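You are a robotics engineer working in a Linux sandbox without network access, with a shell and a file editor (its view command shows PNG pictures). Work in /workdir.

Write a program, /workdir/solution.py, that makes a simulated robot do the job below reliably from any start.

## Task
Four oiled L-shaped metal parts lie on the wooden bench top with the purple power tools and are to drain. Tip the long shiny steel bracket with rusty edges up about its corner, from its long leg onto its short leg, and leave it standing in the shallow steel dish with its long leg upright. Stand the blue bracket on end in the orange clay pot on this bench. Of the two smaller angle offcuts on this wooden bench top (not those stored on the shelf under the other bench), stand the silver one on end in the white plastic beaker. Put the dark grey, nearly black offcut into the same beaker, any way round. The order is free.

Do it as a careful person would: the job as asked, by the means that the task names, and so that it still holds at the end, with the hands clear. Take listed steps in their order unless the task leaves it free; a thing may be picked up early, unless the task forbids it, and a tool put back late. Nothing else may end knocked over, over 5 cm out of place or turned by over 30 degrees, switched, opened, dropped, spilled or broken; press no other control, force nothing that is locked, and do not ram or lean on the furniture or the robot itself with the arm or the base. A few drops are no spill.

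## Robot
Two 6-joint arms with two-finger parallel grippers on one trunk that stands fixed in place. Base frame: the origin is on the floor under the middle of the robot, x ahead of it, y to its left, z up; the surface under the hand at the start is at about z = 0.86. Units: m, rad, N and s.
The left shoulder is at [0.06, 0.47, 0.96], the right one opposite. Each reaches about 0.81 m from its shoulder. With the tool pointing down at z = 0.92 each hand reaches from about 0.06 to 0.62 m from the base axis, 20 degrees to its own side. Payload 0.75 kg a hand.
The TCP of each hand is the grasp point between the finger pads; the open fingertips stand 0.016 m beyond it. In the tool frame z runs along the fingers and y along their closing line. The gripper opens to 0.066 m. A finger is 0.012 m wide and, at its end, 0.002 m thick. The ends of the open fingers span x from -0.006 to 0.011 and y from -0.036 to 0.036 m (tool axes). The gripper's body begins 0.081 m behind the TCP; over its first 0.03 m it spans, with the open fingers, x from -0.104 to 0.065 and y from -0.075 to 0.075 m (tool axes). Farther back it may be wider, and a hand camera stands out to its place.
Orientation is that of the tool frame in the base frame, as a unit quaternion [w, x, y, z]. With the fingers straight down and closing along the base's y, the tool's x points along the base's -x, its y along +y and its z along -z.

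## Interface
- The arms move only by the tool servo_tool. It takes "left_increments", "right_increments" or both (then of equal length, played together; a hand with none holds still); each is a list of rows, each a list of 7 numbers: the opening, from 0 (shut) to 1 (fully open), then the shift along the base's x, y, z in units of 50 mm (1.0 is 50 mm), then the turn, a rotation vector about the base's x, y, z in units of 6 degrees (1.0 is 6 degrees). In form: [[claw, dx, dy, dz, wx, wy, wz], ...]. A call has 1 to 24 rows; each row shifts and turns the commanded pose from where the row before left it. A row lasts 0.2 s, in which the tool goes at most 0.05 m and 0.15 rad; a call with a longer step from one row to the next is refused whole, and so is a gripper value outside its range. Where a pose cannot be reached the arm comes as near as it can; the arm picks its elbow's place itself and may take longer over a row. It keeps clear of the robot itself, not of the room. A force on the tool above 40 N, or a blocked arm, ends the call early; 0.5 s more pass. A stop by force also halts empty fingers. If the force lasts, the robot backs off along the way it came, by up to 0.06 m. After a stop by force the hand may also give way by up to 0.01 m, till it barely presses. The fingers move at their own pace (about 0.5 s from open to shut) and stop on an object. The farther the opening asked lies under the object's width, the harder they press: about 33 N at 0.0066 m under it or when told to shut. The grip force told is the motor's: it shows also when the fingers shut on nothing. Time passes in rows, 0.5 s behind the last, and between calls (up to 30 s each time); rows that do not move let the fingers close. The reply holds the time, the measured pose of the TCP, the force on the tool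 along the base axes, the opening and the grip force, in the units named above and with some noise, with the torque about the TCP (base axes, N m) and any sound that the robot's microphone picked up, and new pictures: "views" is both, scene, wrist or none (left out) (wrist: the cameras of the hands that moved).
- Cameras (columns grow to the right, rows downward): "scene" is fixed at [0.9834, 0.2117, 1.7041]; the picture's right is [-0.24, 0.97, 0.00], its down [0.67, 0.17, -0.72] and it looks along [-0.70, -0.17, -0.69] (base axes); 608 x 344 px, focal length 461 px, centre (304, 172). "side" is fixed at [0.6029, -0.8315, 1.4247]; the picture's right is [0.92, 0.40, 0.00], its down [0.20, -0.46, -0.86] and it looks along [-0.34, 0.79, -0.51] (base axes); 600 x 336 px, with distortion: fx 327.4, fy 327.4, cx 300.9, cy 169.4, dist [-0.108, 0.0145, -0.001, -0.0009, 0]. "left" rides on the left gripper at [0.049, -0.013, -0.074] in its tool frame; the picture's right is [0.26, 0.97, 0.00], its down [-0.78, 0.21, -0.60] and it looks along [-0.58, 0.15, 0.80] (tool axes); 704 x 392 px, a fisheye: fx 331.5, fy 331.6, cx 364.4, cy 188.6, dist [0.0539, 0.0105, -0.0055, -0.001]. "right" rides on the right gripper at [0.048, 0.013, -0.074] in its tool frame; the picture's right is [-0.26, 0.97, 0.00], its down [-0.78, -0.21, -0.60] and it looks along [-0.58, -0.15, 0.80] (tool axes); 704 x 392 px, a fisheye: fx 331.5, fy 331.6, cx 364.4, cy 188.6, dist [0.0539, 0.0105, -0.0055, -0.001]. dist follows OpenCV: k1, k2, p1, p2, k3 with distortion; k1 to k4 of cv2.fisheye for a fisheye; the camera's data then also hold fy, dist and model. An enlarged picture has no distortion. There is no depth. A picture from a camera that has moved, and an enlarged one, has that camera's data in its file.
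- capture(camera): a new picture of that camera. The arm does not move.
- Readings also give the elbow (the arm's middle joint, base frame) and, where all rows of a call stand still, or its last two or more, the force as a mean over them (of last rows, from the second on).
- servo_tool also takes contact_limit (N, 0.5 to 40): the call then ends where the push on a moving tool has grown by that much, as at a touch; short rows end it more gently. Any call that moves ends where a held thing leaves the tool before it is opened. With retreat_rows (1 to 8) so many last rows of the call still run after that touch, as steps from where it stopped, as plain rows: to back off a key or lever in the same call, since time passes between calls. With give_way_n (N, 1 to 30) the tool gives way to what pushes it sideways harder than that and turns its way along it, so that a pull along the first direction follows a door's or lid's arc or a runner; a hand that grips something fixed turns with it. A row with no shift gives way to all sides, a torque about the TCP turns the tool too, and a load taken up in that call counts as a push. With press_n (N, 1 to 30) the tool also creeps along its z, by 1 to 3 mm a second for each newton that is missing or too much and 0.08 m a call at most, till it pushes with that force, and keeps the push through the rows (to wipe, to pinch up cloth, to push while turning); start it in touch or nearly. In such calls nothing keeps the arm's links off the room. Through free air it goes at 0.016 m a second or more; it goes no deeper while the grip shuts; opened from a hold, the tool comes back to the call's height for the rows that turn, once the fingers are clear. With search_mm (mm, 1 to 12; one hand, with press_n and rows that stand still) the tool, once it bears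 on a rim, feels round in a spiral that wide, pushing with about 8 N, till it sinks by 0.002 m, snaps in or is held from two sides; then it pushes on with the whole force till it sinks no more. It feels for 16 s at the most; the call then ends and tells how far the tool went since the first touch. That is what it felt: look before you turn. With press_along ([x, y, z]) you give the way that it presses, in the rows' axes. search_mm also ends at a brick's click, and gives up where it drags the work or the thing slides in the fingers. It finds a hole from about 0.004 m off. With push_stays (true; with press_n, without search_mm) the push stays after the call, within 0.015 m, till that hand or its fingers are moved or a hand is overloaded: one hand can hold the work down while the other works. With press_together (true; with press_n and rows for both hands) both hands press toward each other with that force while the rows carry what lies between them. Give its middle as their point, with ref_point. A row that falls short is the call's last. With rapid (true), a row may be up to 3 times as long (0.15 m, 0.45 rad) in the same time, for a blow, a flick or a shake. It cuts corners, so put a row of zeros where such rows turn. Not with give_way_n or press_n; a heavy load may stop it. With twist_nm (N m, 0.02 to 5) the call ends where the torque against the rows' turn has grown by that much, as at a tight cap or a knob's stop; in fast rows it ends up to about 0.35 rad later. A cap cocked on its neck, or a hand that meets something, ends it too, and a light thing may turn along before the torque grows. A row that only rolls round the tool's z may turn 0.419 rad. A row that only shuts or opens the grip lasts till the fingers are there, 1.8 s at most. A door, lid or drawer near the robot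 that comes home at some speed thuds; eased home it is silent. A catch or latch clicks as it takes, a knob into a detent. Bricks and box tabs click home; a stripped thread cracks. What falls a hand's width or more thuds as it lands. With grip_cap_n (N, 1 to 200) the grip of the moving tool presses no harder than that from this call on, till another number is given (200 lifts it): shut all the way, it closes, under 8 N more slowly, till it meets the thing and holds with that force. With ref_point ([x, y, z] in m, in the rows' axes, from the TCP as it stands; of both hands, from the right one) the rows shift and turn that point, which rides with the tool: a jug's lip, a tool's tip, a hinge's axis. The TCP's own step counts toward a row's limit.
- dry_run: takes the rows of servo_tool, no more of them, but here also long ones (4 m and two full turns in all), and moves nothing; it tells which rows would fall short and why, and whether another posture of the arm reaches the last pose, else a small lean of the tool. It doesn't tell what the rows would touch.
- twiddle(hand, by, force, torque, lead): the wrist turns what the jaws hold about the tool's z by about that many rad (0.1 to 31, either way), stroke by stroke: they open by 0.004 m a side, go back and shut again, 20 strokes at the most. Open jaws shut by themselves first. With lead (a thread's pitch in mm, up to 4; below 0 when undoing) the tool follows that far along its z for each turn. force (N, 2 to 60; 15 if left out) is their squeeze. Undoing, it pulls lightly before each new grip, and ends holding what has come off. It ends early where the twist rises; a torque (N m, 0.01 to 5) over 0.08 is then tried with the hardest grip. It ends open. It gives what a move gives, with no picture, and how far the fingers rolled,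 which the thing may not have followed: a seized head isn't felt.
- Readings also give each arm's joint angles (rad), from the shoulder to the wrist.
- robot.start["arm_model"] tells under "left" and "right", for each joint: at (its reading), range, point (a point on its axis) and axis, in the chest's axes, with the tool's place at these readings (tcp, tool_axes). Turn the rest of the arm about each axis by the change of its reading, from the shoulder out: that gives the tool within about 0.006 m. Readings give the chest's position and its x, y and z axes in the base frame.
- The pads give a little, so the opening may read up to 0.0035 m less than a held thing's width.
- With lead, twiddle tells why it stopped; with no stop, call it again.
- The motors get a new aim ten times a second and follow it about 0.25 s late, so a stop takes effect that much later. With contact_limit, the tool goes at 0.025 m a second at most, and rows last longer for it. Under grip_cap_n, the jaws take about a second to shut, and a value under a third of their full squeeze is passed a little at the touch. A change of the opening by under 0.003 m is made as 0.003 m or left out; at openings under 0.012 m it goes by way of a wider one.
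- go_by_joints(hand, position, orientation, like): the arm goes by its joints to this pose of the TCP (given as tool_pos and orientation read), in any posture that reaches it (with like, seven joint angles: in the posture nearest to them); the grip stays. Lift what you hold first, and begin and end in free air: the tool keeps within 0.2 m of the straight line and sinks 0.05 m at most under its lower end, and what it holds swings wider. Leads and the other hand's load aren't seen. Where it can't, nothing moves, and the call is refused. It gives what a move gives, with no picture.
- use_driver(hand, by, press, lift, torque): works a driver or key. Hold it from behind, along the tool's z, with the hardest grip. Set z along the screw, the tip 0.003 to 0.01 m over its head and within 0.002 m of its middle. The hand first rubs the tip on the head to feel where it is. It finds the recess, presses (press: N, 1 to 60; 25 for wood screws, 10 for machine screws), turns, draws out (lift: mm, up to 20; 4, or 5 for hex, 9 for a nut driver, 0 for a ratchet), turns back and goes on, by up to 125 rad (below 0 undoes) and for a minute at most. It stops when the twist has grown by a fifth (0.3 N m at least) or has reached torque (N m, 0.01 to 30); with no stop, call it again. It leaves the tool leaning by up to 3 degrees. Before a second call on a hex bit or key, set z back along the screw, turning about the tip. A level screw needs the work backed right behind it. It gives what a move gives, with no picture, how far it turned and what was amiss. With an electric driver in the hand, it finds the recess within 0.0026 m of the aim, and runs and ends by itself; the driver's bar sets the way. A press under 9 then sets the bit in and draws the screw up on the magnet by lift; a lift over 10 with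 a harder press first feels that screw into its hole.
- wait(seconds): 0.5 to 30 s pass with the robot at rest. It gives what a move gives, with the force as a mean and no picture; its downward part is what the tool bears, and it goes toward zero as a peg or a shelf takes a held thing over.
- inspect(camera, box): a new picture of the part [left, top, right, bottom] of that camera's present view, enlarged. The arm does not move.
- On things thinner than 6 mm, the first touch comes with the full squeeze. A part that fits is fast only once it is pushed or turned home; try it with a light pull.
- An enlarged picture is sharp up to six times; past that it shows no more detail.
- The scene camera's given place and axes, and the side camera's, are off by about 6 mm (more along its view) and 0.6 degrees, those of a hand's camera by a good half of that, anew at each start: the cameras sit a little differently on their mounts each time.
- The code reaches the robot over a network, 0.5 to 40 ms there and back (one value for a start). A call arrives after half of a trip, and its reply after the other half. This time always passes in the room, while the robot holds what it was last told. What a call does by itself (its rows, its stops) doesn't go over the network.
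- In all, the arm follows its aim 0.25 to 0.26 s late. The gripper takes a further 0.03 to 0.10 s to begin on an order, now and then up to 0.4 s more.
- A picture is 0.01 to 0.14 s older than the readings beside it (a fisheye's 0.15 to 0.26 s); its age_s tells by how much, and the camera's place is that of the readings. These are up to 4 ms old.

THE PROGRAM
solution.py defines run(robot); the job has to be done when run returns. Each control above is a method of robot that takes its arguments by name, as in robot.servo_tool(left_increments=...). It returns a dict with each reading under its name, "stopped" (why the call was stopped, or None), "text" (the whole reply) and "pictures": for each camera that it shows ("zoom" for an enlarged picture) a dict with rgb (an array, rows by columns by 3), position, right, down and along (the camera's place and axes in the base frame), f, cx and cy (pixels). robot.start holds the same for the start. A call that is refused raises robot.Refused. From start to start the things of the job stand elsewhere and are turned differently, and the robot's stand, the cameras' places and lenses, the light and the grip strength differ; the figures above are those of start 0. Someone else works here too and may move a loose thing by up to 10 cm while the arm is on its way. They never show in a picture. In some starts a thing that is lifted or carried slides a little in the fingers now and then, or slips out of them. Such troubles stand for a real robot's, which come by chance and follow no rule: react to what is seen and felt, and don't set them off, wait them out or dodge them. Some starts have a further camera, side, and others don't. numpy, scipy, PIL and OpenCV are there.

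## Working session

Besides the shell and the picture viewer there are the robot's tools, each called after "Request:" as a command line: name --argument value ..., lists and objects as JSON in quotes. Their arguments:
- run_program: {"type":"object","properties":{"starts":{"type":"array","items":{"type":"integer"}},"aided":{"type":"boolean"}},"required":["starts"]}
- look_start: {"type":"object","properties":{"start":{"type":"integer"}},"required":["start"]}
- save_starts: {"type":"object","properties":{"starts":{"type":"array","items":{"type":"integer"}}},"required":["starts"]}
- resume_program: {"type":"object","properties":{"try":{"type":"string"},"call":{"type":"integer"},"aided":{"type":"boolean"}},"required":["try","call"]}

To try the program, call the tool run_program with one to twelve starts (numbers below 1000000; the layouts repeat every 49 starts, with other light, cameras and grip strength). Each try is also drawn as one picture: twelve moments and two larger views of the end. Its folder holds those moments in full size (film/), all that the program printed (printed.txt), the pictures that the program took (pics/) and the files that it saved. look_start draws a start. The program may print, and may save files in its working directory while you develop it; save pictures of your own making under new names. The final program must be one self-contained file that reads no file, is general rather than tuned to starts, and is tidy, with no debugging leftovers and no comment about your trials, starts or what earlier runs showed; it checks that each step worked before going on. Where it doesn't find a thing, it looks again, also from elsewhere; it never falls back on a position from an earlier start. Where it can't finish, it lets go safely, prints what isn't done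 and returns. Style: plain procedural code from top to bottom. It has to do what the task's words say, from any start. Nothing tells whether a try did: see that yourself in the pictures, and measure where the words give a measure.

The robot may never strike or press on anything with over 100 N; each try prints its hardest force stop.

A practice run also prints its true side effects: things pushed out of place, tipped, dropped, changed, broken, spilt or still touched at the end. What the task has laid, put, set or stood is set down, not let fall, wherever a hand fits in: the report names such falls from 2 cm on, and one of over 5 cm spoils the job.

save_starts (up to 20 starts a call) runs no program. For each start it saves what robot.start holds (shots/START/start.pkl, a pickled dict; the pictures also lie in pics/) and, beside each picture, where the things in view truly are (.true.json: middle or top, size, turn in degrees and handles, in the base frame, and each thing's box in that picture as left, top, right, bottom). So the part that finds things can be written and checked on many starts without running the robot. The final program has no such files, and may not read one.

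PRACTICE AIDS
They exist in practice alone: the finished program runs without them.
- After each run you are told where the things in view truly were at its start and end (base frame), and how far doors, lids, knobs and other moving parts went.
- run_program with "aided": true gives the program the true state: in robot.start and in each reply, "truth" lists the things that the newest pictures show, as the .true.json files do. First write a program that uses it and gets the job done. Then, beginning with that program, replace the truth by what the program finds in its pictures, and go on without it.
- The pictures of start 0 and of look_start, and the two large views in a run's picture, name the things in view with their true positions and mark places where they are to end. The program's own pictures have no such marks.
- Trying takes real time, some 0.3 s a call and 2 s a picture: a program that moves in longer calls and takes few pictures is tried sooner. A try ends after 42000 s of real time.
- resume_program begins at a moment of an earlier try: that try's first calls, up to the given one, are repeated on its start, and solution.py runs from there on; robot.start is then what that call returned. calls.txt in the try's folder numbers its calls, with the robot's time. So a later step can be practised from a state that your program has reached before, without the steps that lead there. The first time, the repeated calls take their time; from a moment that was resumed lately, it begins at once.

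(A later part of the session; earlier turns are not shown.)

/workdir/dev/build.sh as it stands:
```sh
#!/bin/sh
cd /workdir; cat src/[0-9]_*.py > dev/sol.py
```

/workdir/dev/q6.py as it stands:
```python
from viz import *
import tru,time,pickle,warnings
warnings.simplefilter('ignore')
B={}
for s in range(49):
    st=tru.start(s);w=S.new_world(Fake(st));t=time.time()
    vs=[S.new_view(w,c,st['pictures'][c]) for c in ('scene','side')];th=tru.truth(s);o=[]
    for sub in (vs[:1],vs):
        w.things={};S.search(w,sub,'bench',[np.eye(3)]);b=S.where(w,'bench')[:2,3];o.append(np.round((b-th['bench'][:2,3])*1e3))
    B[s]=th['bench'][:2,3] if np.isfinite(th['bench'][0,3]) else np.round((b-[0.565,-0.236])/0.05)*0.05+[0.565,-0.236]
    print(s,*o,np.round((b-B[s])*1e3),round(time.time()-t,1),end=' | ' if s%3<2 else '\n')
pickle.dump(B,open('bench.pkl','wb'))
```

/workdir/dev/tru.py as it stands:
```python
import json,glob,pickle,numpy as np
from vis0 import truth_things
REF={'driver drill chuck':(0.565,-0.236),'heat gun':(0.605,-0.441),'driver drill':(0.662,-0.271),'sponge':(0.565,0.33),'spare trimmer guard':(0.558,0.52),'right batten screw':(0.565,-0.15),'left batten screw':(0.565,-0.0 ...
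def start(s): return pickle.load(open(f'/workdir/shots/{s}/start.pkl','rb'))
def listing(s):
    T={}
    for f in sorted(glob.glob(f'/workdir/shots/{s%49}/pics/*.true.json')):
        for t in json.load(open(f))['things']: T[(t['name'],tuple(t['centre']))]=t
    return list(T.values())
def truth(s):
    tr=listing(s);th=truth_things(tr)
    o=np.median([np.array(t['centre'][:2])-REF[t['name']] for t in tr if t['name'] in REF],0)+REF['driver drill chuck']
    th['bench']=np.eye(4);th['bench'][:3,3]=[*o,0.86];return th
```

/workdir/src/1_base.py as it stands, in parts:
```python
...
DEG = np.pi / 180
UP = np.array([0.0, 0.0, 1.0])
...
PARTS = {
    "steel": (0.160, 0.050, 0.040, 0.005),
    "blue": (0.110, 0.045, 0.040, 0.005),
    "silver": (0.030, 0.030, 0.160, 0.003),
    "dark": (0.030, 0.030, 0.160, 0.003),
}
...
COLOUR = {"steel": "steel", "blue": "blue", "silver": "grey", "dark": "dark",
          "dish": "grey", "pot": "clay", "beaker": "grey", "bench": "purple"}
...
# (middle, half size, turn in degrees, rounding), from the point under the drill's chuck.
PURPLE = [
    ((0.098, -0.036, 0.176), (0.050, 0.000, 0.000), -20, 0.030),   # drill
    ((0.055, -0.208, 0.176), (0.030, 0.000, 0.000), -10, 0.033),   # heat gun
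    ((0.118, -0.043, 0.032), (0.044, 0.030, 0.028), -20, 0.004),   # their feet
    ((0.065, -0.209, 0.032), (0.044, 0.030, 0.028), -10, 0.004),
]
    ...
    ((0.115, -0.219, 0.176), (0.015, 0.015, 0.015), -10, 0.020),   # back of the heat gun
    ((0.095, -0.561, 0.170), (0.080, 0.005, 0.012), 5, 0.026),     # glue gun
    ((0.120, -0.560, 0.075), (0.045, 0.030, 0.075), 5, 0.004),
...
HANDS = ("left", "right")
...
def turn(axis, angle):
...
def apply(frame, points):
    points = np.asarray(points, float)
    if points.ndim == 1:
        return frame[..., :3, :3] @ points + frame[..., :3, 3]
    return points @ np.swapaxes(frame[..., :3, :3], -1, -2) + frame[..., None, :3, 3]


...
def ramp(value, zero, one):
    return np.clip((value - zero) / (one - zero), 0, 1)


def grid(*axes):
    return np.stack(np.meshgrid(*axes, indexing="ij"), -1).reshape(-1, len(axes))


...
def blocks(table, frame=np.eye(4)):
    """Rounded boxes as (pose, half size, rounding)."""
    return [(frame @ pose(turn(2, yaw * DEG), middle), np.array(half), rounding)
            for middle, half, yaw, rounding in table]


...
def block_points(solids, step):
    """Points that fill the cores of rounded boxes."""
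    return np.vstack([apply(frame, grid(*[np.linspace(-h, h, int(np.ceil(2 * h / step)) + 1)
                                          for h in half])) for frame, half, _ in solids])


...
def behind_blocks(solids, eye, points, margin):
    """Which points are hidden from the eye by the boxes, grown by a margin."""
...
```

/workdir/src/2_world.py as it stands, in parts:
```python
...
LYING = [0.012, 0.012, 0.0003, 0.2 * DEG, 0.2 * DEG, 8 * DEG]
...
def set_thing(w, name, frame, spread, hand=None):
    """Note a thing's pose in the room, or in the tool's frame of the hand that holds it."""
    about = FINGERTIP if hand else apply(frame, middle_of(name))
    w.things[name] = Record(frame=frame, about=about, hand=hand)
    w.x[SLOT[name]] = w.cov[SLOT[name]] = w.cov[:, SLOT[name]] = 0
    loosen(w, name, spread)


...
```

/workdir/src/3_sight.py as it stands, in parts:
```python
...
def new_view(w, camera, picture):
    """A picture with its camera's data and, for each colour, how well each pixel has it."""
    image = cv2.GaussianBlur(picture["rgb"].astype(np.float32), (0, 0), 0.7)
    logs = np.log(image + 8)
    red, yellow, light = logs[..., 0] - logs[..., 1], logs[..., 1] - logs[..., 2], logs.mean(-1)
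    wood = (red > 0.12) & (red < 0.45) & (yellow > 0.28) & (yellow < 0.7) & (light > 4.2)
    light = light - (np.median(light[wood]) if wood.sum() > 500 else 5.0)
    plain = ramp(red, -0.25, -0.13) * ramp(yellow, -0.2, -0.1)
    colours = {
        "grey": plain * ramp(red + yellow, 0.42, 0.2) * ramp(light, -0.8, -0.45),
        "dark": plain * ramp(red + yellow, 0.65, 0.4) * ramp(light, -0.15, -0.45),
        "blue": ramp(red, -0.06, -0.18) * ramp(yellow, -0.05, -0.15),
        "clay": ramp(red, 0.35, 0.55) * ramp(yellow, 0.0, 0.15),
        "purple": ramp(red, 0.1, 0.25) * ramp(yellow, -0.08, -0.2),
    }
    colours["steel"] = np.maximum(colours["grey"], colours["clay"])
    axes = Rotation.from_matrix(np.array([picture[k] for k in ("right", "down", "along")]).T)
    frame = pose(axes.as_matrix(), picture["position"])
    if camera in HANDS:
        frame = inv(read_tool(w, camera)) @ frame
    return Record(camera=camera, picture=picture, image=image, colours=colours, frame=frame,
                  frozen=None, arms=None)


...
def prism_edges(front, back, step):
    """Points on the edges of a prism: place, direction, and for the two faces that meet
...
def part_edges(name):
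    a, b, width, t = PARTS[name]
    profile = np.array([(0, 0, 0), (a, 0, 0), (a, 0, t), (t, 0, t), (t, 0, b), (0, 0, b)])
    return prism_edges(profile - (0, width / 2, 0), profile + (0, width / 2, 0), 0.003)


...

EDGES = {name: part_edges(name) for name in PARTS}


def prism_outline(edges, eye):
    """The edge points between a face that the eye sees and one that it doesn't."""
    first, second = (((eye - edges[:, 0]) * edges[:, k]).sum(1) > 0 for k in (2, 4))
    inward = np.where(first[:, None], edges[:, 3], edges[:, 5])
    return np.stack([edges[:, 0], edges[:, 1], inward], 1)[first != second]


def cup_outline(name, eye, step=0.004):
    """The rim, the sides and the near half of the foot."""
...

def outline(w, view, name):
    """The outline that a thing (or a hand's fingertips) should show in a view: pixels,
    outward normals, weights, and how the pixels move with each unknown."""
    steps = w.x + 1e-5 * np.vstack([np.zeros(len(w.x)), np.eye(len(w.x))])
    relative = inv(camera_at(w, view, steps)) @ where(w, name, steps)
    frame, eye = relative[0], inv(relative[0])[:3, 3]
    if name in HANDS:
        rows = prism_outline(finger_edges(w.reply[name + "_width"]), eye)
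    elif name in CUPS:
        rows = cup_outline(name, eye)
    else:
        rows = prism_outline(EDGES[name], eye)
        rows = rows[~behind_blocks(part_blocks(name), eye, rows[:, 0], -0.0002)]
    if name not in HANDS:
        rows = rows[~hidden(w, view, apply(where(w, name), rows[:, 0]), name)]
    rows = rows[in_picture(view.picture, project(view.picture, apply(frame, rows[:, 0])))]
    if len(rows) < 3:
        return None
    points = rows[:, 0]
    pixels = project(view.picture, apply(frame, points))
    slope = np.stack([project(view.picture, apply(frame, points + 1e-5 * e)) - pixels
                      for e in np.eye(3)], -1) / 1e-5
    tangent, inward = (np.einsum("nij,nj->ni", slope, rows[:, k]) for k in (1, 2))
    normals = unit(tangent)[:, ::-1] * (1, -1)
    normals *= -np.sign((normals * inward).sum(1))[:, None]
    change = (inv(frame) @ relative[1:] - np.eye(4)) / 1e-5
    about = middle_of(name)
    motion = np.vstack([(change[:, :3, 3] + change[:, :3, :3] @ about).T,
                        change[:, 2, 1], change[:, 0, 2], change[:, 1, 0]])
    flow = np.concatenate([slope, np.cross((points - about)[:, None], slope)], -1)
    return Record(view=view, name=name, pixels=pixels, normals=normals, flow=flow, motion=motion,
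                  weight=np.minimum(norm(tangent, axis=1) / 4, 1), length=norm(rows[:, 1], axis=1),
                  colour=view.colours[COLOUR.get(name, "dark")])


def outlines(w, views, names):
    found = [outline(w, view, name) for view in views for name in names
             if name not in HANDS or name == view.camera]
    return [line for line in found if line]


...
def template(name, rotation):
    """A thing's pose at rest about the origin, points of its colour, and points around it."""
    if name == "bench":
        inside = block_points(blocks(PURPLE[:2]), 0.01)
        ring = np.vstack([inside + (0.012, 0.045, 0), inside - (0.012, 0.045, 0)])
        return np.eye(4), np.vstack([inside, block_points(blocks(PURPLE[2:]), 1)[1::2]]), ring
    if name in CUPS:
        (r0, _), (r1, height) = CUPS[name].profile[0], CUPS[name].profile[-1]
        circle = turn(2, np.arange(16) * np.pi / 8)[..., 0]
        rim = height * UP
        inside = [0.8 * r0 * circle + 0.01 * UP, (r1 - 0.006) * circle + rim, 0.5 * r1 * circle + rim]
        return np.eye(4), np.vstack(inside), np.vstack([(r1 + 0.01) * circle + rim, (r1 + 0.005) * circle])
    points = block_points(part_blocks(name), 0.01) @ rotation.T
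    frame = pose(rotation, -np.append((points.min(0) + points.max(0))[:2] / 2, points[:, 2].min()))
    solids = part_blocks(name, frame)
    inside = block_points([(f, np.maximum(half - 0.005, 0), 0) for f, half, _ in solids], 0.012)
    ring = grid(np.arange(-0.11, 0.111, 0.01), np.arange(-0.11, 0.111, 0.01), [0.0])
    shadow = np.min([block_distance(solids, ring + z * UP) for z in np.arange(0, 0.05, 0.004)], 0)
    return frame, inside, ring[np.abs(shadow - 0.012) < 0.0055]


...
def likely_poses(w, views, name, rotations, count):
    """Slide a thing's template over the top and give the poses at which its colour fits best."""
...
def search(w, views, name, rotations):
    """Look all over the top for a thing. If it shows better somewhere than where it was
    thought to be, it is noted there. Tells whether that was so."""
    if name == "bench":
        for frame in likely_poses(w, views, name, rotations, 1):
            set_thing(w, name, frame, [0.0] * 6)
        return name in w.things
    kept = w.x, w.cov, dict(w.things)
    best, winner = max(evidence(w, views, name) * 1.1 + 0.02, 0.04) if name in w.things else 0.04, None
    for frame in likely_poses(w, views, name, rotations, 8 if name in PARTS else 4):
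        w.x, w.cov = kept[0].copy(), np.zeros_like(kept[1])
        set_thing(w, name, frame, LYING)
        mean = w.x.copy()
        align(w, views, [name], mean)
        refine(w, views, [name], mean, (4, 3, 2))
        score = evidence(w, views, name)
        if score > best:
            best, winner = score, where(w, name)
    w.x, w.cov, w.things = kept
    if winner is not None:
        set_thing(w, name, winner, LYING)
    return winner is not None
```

View /workdir/dev/m1.png

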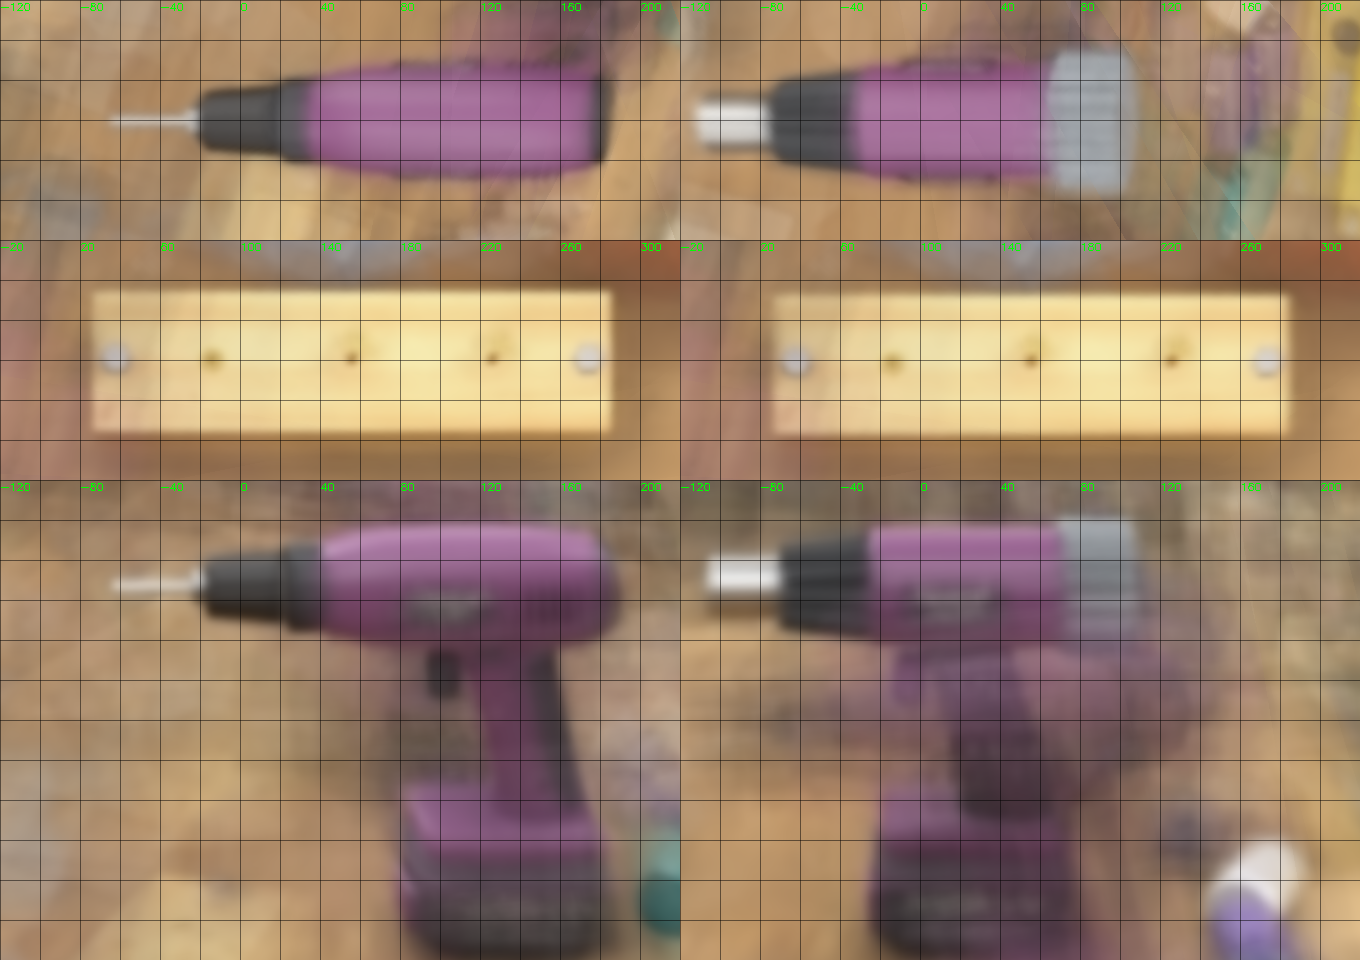

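```bash
cd /workdir; python3 - <<'E'
p='src/1_base.py';s=open(p).read()
a=s.index('PURPLE = [');b=s.index('    ((0.095, -0.561, 0.170)')
s=s[:a]+'''BARRELS = [((0.100, -0.036, 0.176), (0.068, 0.024, 0.024), -20, 0.004),   # drill
           ((0.059, -0.209, 0.176), (0.044, 0.024, 0.024), -10, 0.004)]   # heat gun
BATTEN = ((0.000, 0.156, 0.020), (0.035, 0.130, 0.020), 0, 0.0)
OUTFIT = [BATTEN] + BARRELS + [
    ((0.000, 0.156, 0.050), (0.000, 0.120, 0.010), 0, 0.005),      # the batten's screws
    ((0.014, -0.005, 0.176), (0.018, 0.000, 0.000), -20, 0.020),   # chuck
    ((-0.040, 0.015, 0.176), (0.022, 0.000, 0.000), -20, 0.003),   # bit
    ((-0.049, -0.190, 0.176), (0.015, 0.005, 0.005), -10, 0.006),  # nozzle
    ((-0.008, -0.197, 0.176), (0.011, 0.011, 0.011), -10, 0.014),
    ((0.124, -0.221, 0.176), (0.008, 0.020, 0.020), -10, 0.013),   # back of the heat gun
    ((0.122, -0.044, 0.108), (0.012, 0.000, 0.040), -20, 0.018),   # handles
    ((0.065, -0.210, 0.108), (0.016, 0.000, 0.040), -10, 0.018),
    ((0.120, -0.043, 0.034), (0.044, 0.029, 0.030), -20, 0.004),   # feet
    ((0.065, -0.209, 0.034), (0.044, 0.029, 0.030), -10, 0.004),
'''+s[b:]
open(p,'w').write(s)
p='src/3_sight.py';s=open(p).read()
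s=s.replace('''        "purple": ramp(red, 0.1, 0.25) * ramp(yellow, -0.08, -0.2),
''','''        "purple": ramp(red, 0.1, 0.25) * ramp(yellow, -0.08, -0.2),
        "pale": ramp(light, 0.08, 0.28) * ramp(yellow, 0.12, 0.22),
''')
s=s.replace('''EDGES = {name: part_edges(name) for name in PARTS}
''','''def barrel_edges():
    circle = np.roll(turn(2, np.arange(16) * np.pi / 8)[..., 0], 1, axis=1)
    return np.vstack([prism_edges(apply(frame, front * circle - (half[0], 0, 0)),
                                  apply(frame, 0.028 * circle + (half[0], 0, 0)), 0.006)
                      for (frame, half, _), front in zip(blocks(BARRELS), (0.025, 0.028))])


def batten_edges():
    middle, half, _, _ = BATTEN
    top = middle + np.array([(-1, -1, 1), (1, -1, 1), (1, 1, 1), (-1, 1, 1)]) * half
    return prism_edges(top, top - 1e-4 * UP, 0.005)


EDGES = {name: part_edges(name) for name in PARTS}
EDGES.update(purple=barrel_edges(), pale=batten_edges())
''')
s=s.replace('def outline(w, view, name):','def outline(w, view, name, colour):')
s=s.replace('''        rows = cup_outline(name, eye)
    else:
''','''        rows = cup_outline(name, eye)
    elif name == "bench":
        rows = prism_outline(EDGES[colour], eye)
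        if colour == "pale":
            rows = rows[~behind_blocks(blocks(OUTFIT[1:]), eye, rows[:, 0], 0.0)]
    else:
''')
s=s.replace('colour=view.colours[COLOUR.get(name, "dark")])','colour=view.colours[colour])')
s=s.replace('''    found = [outline(w, view, name) for view in views for name in names
             if name not in HANDS or name == view.camera]
''','''    kinds = [(name, COLOUR.get(name, "dark")) for name in names] + [("bench", "pale")] * ("bench" in names)
    found = [outline(w, view, name, colour) for view in views for name, colour in kinds
             if name not in HANDS or name == view.camera]
''')
s=s.replace('''        inside = block_points(blocks(PURPLE[:2]), 0.01)
        ring = np.vstack([inside + (0.012, 0.045, 0), inside - (0.012, 0.045, 0)])
        return np.eye(4), np.vstack([inside, block_points(blocks(PURPLE[2:]), 1)[1::2]]), ring
''','''        inside, ring = [], []
        for frame, half, _ in blocks(BARRELS):
            along = np.linspace(0.008 - half[0], half[0] - 0.008, 8)
            inside.append(apply(frame, grid(along, [-0.015, 0.015], [0.0])))
            ring += [apply(frame, grid(along, [-0.042, 0.042], [0.0])),
                     apply(frame, grid([-half[0] - 0.025, half[0] + 0.025], [-0.015, 0, 0.015], [0.0]))]
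        return np.eye(4), np.vstack(inside), np.vstack(ring)
''')
s=s.replace('''    if name == "bench":
        for frame in likely_poses(w, views, name, rotations, 1):
            set_thing(w, name, frame, [0.0] * 6)
        return name in w.things
    kept''','''    spread = SQUARE if name == "bench" else LYING
    kept''')
s=s.replace('set_thing(w, name, frame, LYING)','set_thing(w, name, frame, spread)').replace('set_thing(w, name, winner, LYING)','set_thing(w, name, winner, spread)')
open(p,'w').write(s)
p='src/2_world.py';s=open(p).read()
s=s.replace('LOOSE =','SQUARE = [0.015, 0.015, 0.0003, 0.05 * DEG, 0.05 * DEG, 1 * DEG]\nLOOSE =')
open(p,'w').write(s)
E
dev/build.sh; cd dev; python3 q6.py
```

```text
0 [10.  8.] [10.  8.] [10.  8.] 1.1 | 1 [-6. -2.] [-5. -2.] [-5. -2.] 1.2 | 2 [ -1. -14.] [ -1. -13.] [ -1. -13.] 2.2
3 [-3. -7.] [ 5. -8.] [ 5. -8.] 1.2 | 4 [nan nan] [nan nan] [1. 1.] 1.2 | 5 [nan nan] [nan nan] [ 1. -4.] 1.5
6 [-23.  10.] [1. 4.] [1. 4.] 1.0 | 7 [nan nan] [nan nan] [-10.  21.] 1.1 | 8 [nan nan] [nan nan] [ -1. -12.] 1.1
9 [nan nan] [nan nan] [15. -6.] 1.2 | 10 [-14.  -3.] [-14.  -2.] [-14.  -2.] 1.1 | 11 [ 1. -7.] [ 1. -7.] [ 1. -7.] 1.1
12 [-7. -2.] [-1. -2.] [-1. -2.] 1.7 | 13 [44. 12.] [  0. -14.] [  0. -14.] 2.7 | 14 [1. 9.] [ 1. -8.] [ 1. -8.] 1.5
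15 [nan nan] [nan nan] [-9. -7.] 1.7 | 16 [nan nan] [nan nan] [16.  1.] 2.3 | 17 [-14.   8.] [-14.   8.] [-14.   8.] 1.5
18 [nan nan] [nan nan] [-0.  6.] 1.0 | 19 [nan nan] [nan nan] [4. 9.] 1.5 | 20 [14.  3.] [14.  1.] [14.  1.] 1.0
21 [nan nan] [nan nan] [-12.  -8.] 1.2 | 22 [nan nan] [nan nan] [8. 4.] 1.1 | 23 [nan nan] [nan nan] [ -1. -16.] 1.5
24 [ -7. -15.] [ -7. -10.] [ -7. -10.] 1.3 | 25 [nan nan] [nan nan] [-5.  5.] 1.2 | 26 [nan nan] [nan nan] [5. 0.] 1.1
27 [ -3. -10.] [-6. -8.] [-6. -8.] 1.2 | 28 [nan nan] [nan nan] [-1. -3.] 1.6 | 29 [ 4. -4.] [ 4. -4.] [ 4. -4.] 1.3
30 [nan nan] [nan nan] [ 2. -2.] 1.3 | 31 [-3.  1.] [-2. -0.] [-2. -0.] 1.0 | 32 [nan nan] [nan nan] [-2.  3.] 1.5
33 [nan nan] [nan nan] [-1.  3.] 1.6 | 34 [-0.  3.] [-2.  3.] [-2.  3.] 1.3 | 35 [-9.  3.] [-6. -0.] [-6. -0.] 0.9
36 [11. 14.] [11. 14.] [11. 14.] 1.3 | 37 [15. 12.] [5. 9.] [5. 9.] 1.4 | 38 [-12.  10.] [-11.  10.] [-11.  10.] 1.1
39 [nan nan] [nan nan] [-2. -9.] 1.5 | 40 [-2. -8.] [ 1. -8.] [ 1. -8.] 1.4 | 41 [nan nan] [nan nan] [-9.  3.] 3.4
42 [nan nan] [nan nan] [ 0. -4.] 2.0 | 43 [nan nan] [nan nan] [ -7. -10.] 1.5 | 44 [ 4. -4.] [ 4. -4.] [ 4. -4.] 1.3
45 [nan nan] [nan nan] [-16.   5.] 3.6 | 46 [-3.  1.] [-1. -2.] [-1. -2.] 1.2 | 47 [nan nan] [nan nan] [-9.  8.] 3.4
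48 [6. 6.] [6. 5.] [6. 5.] 2.3 | 
```

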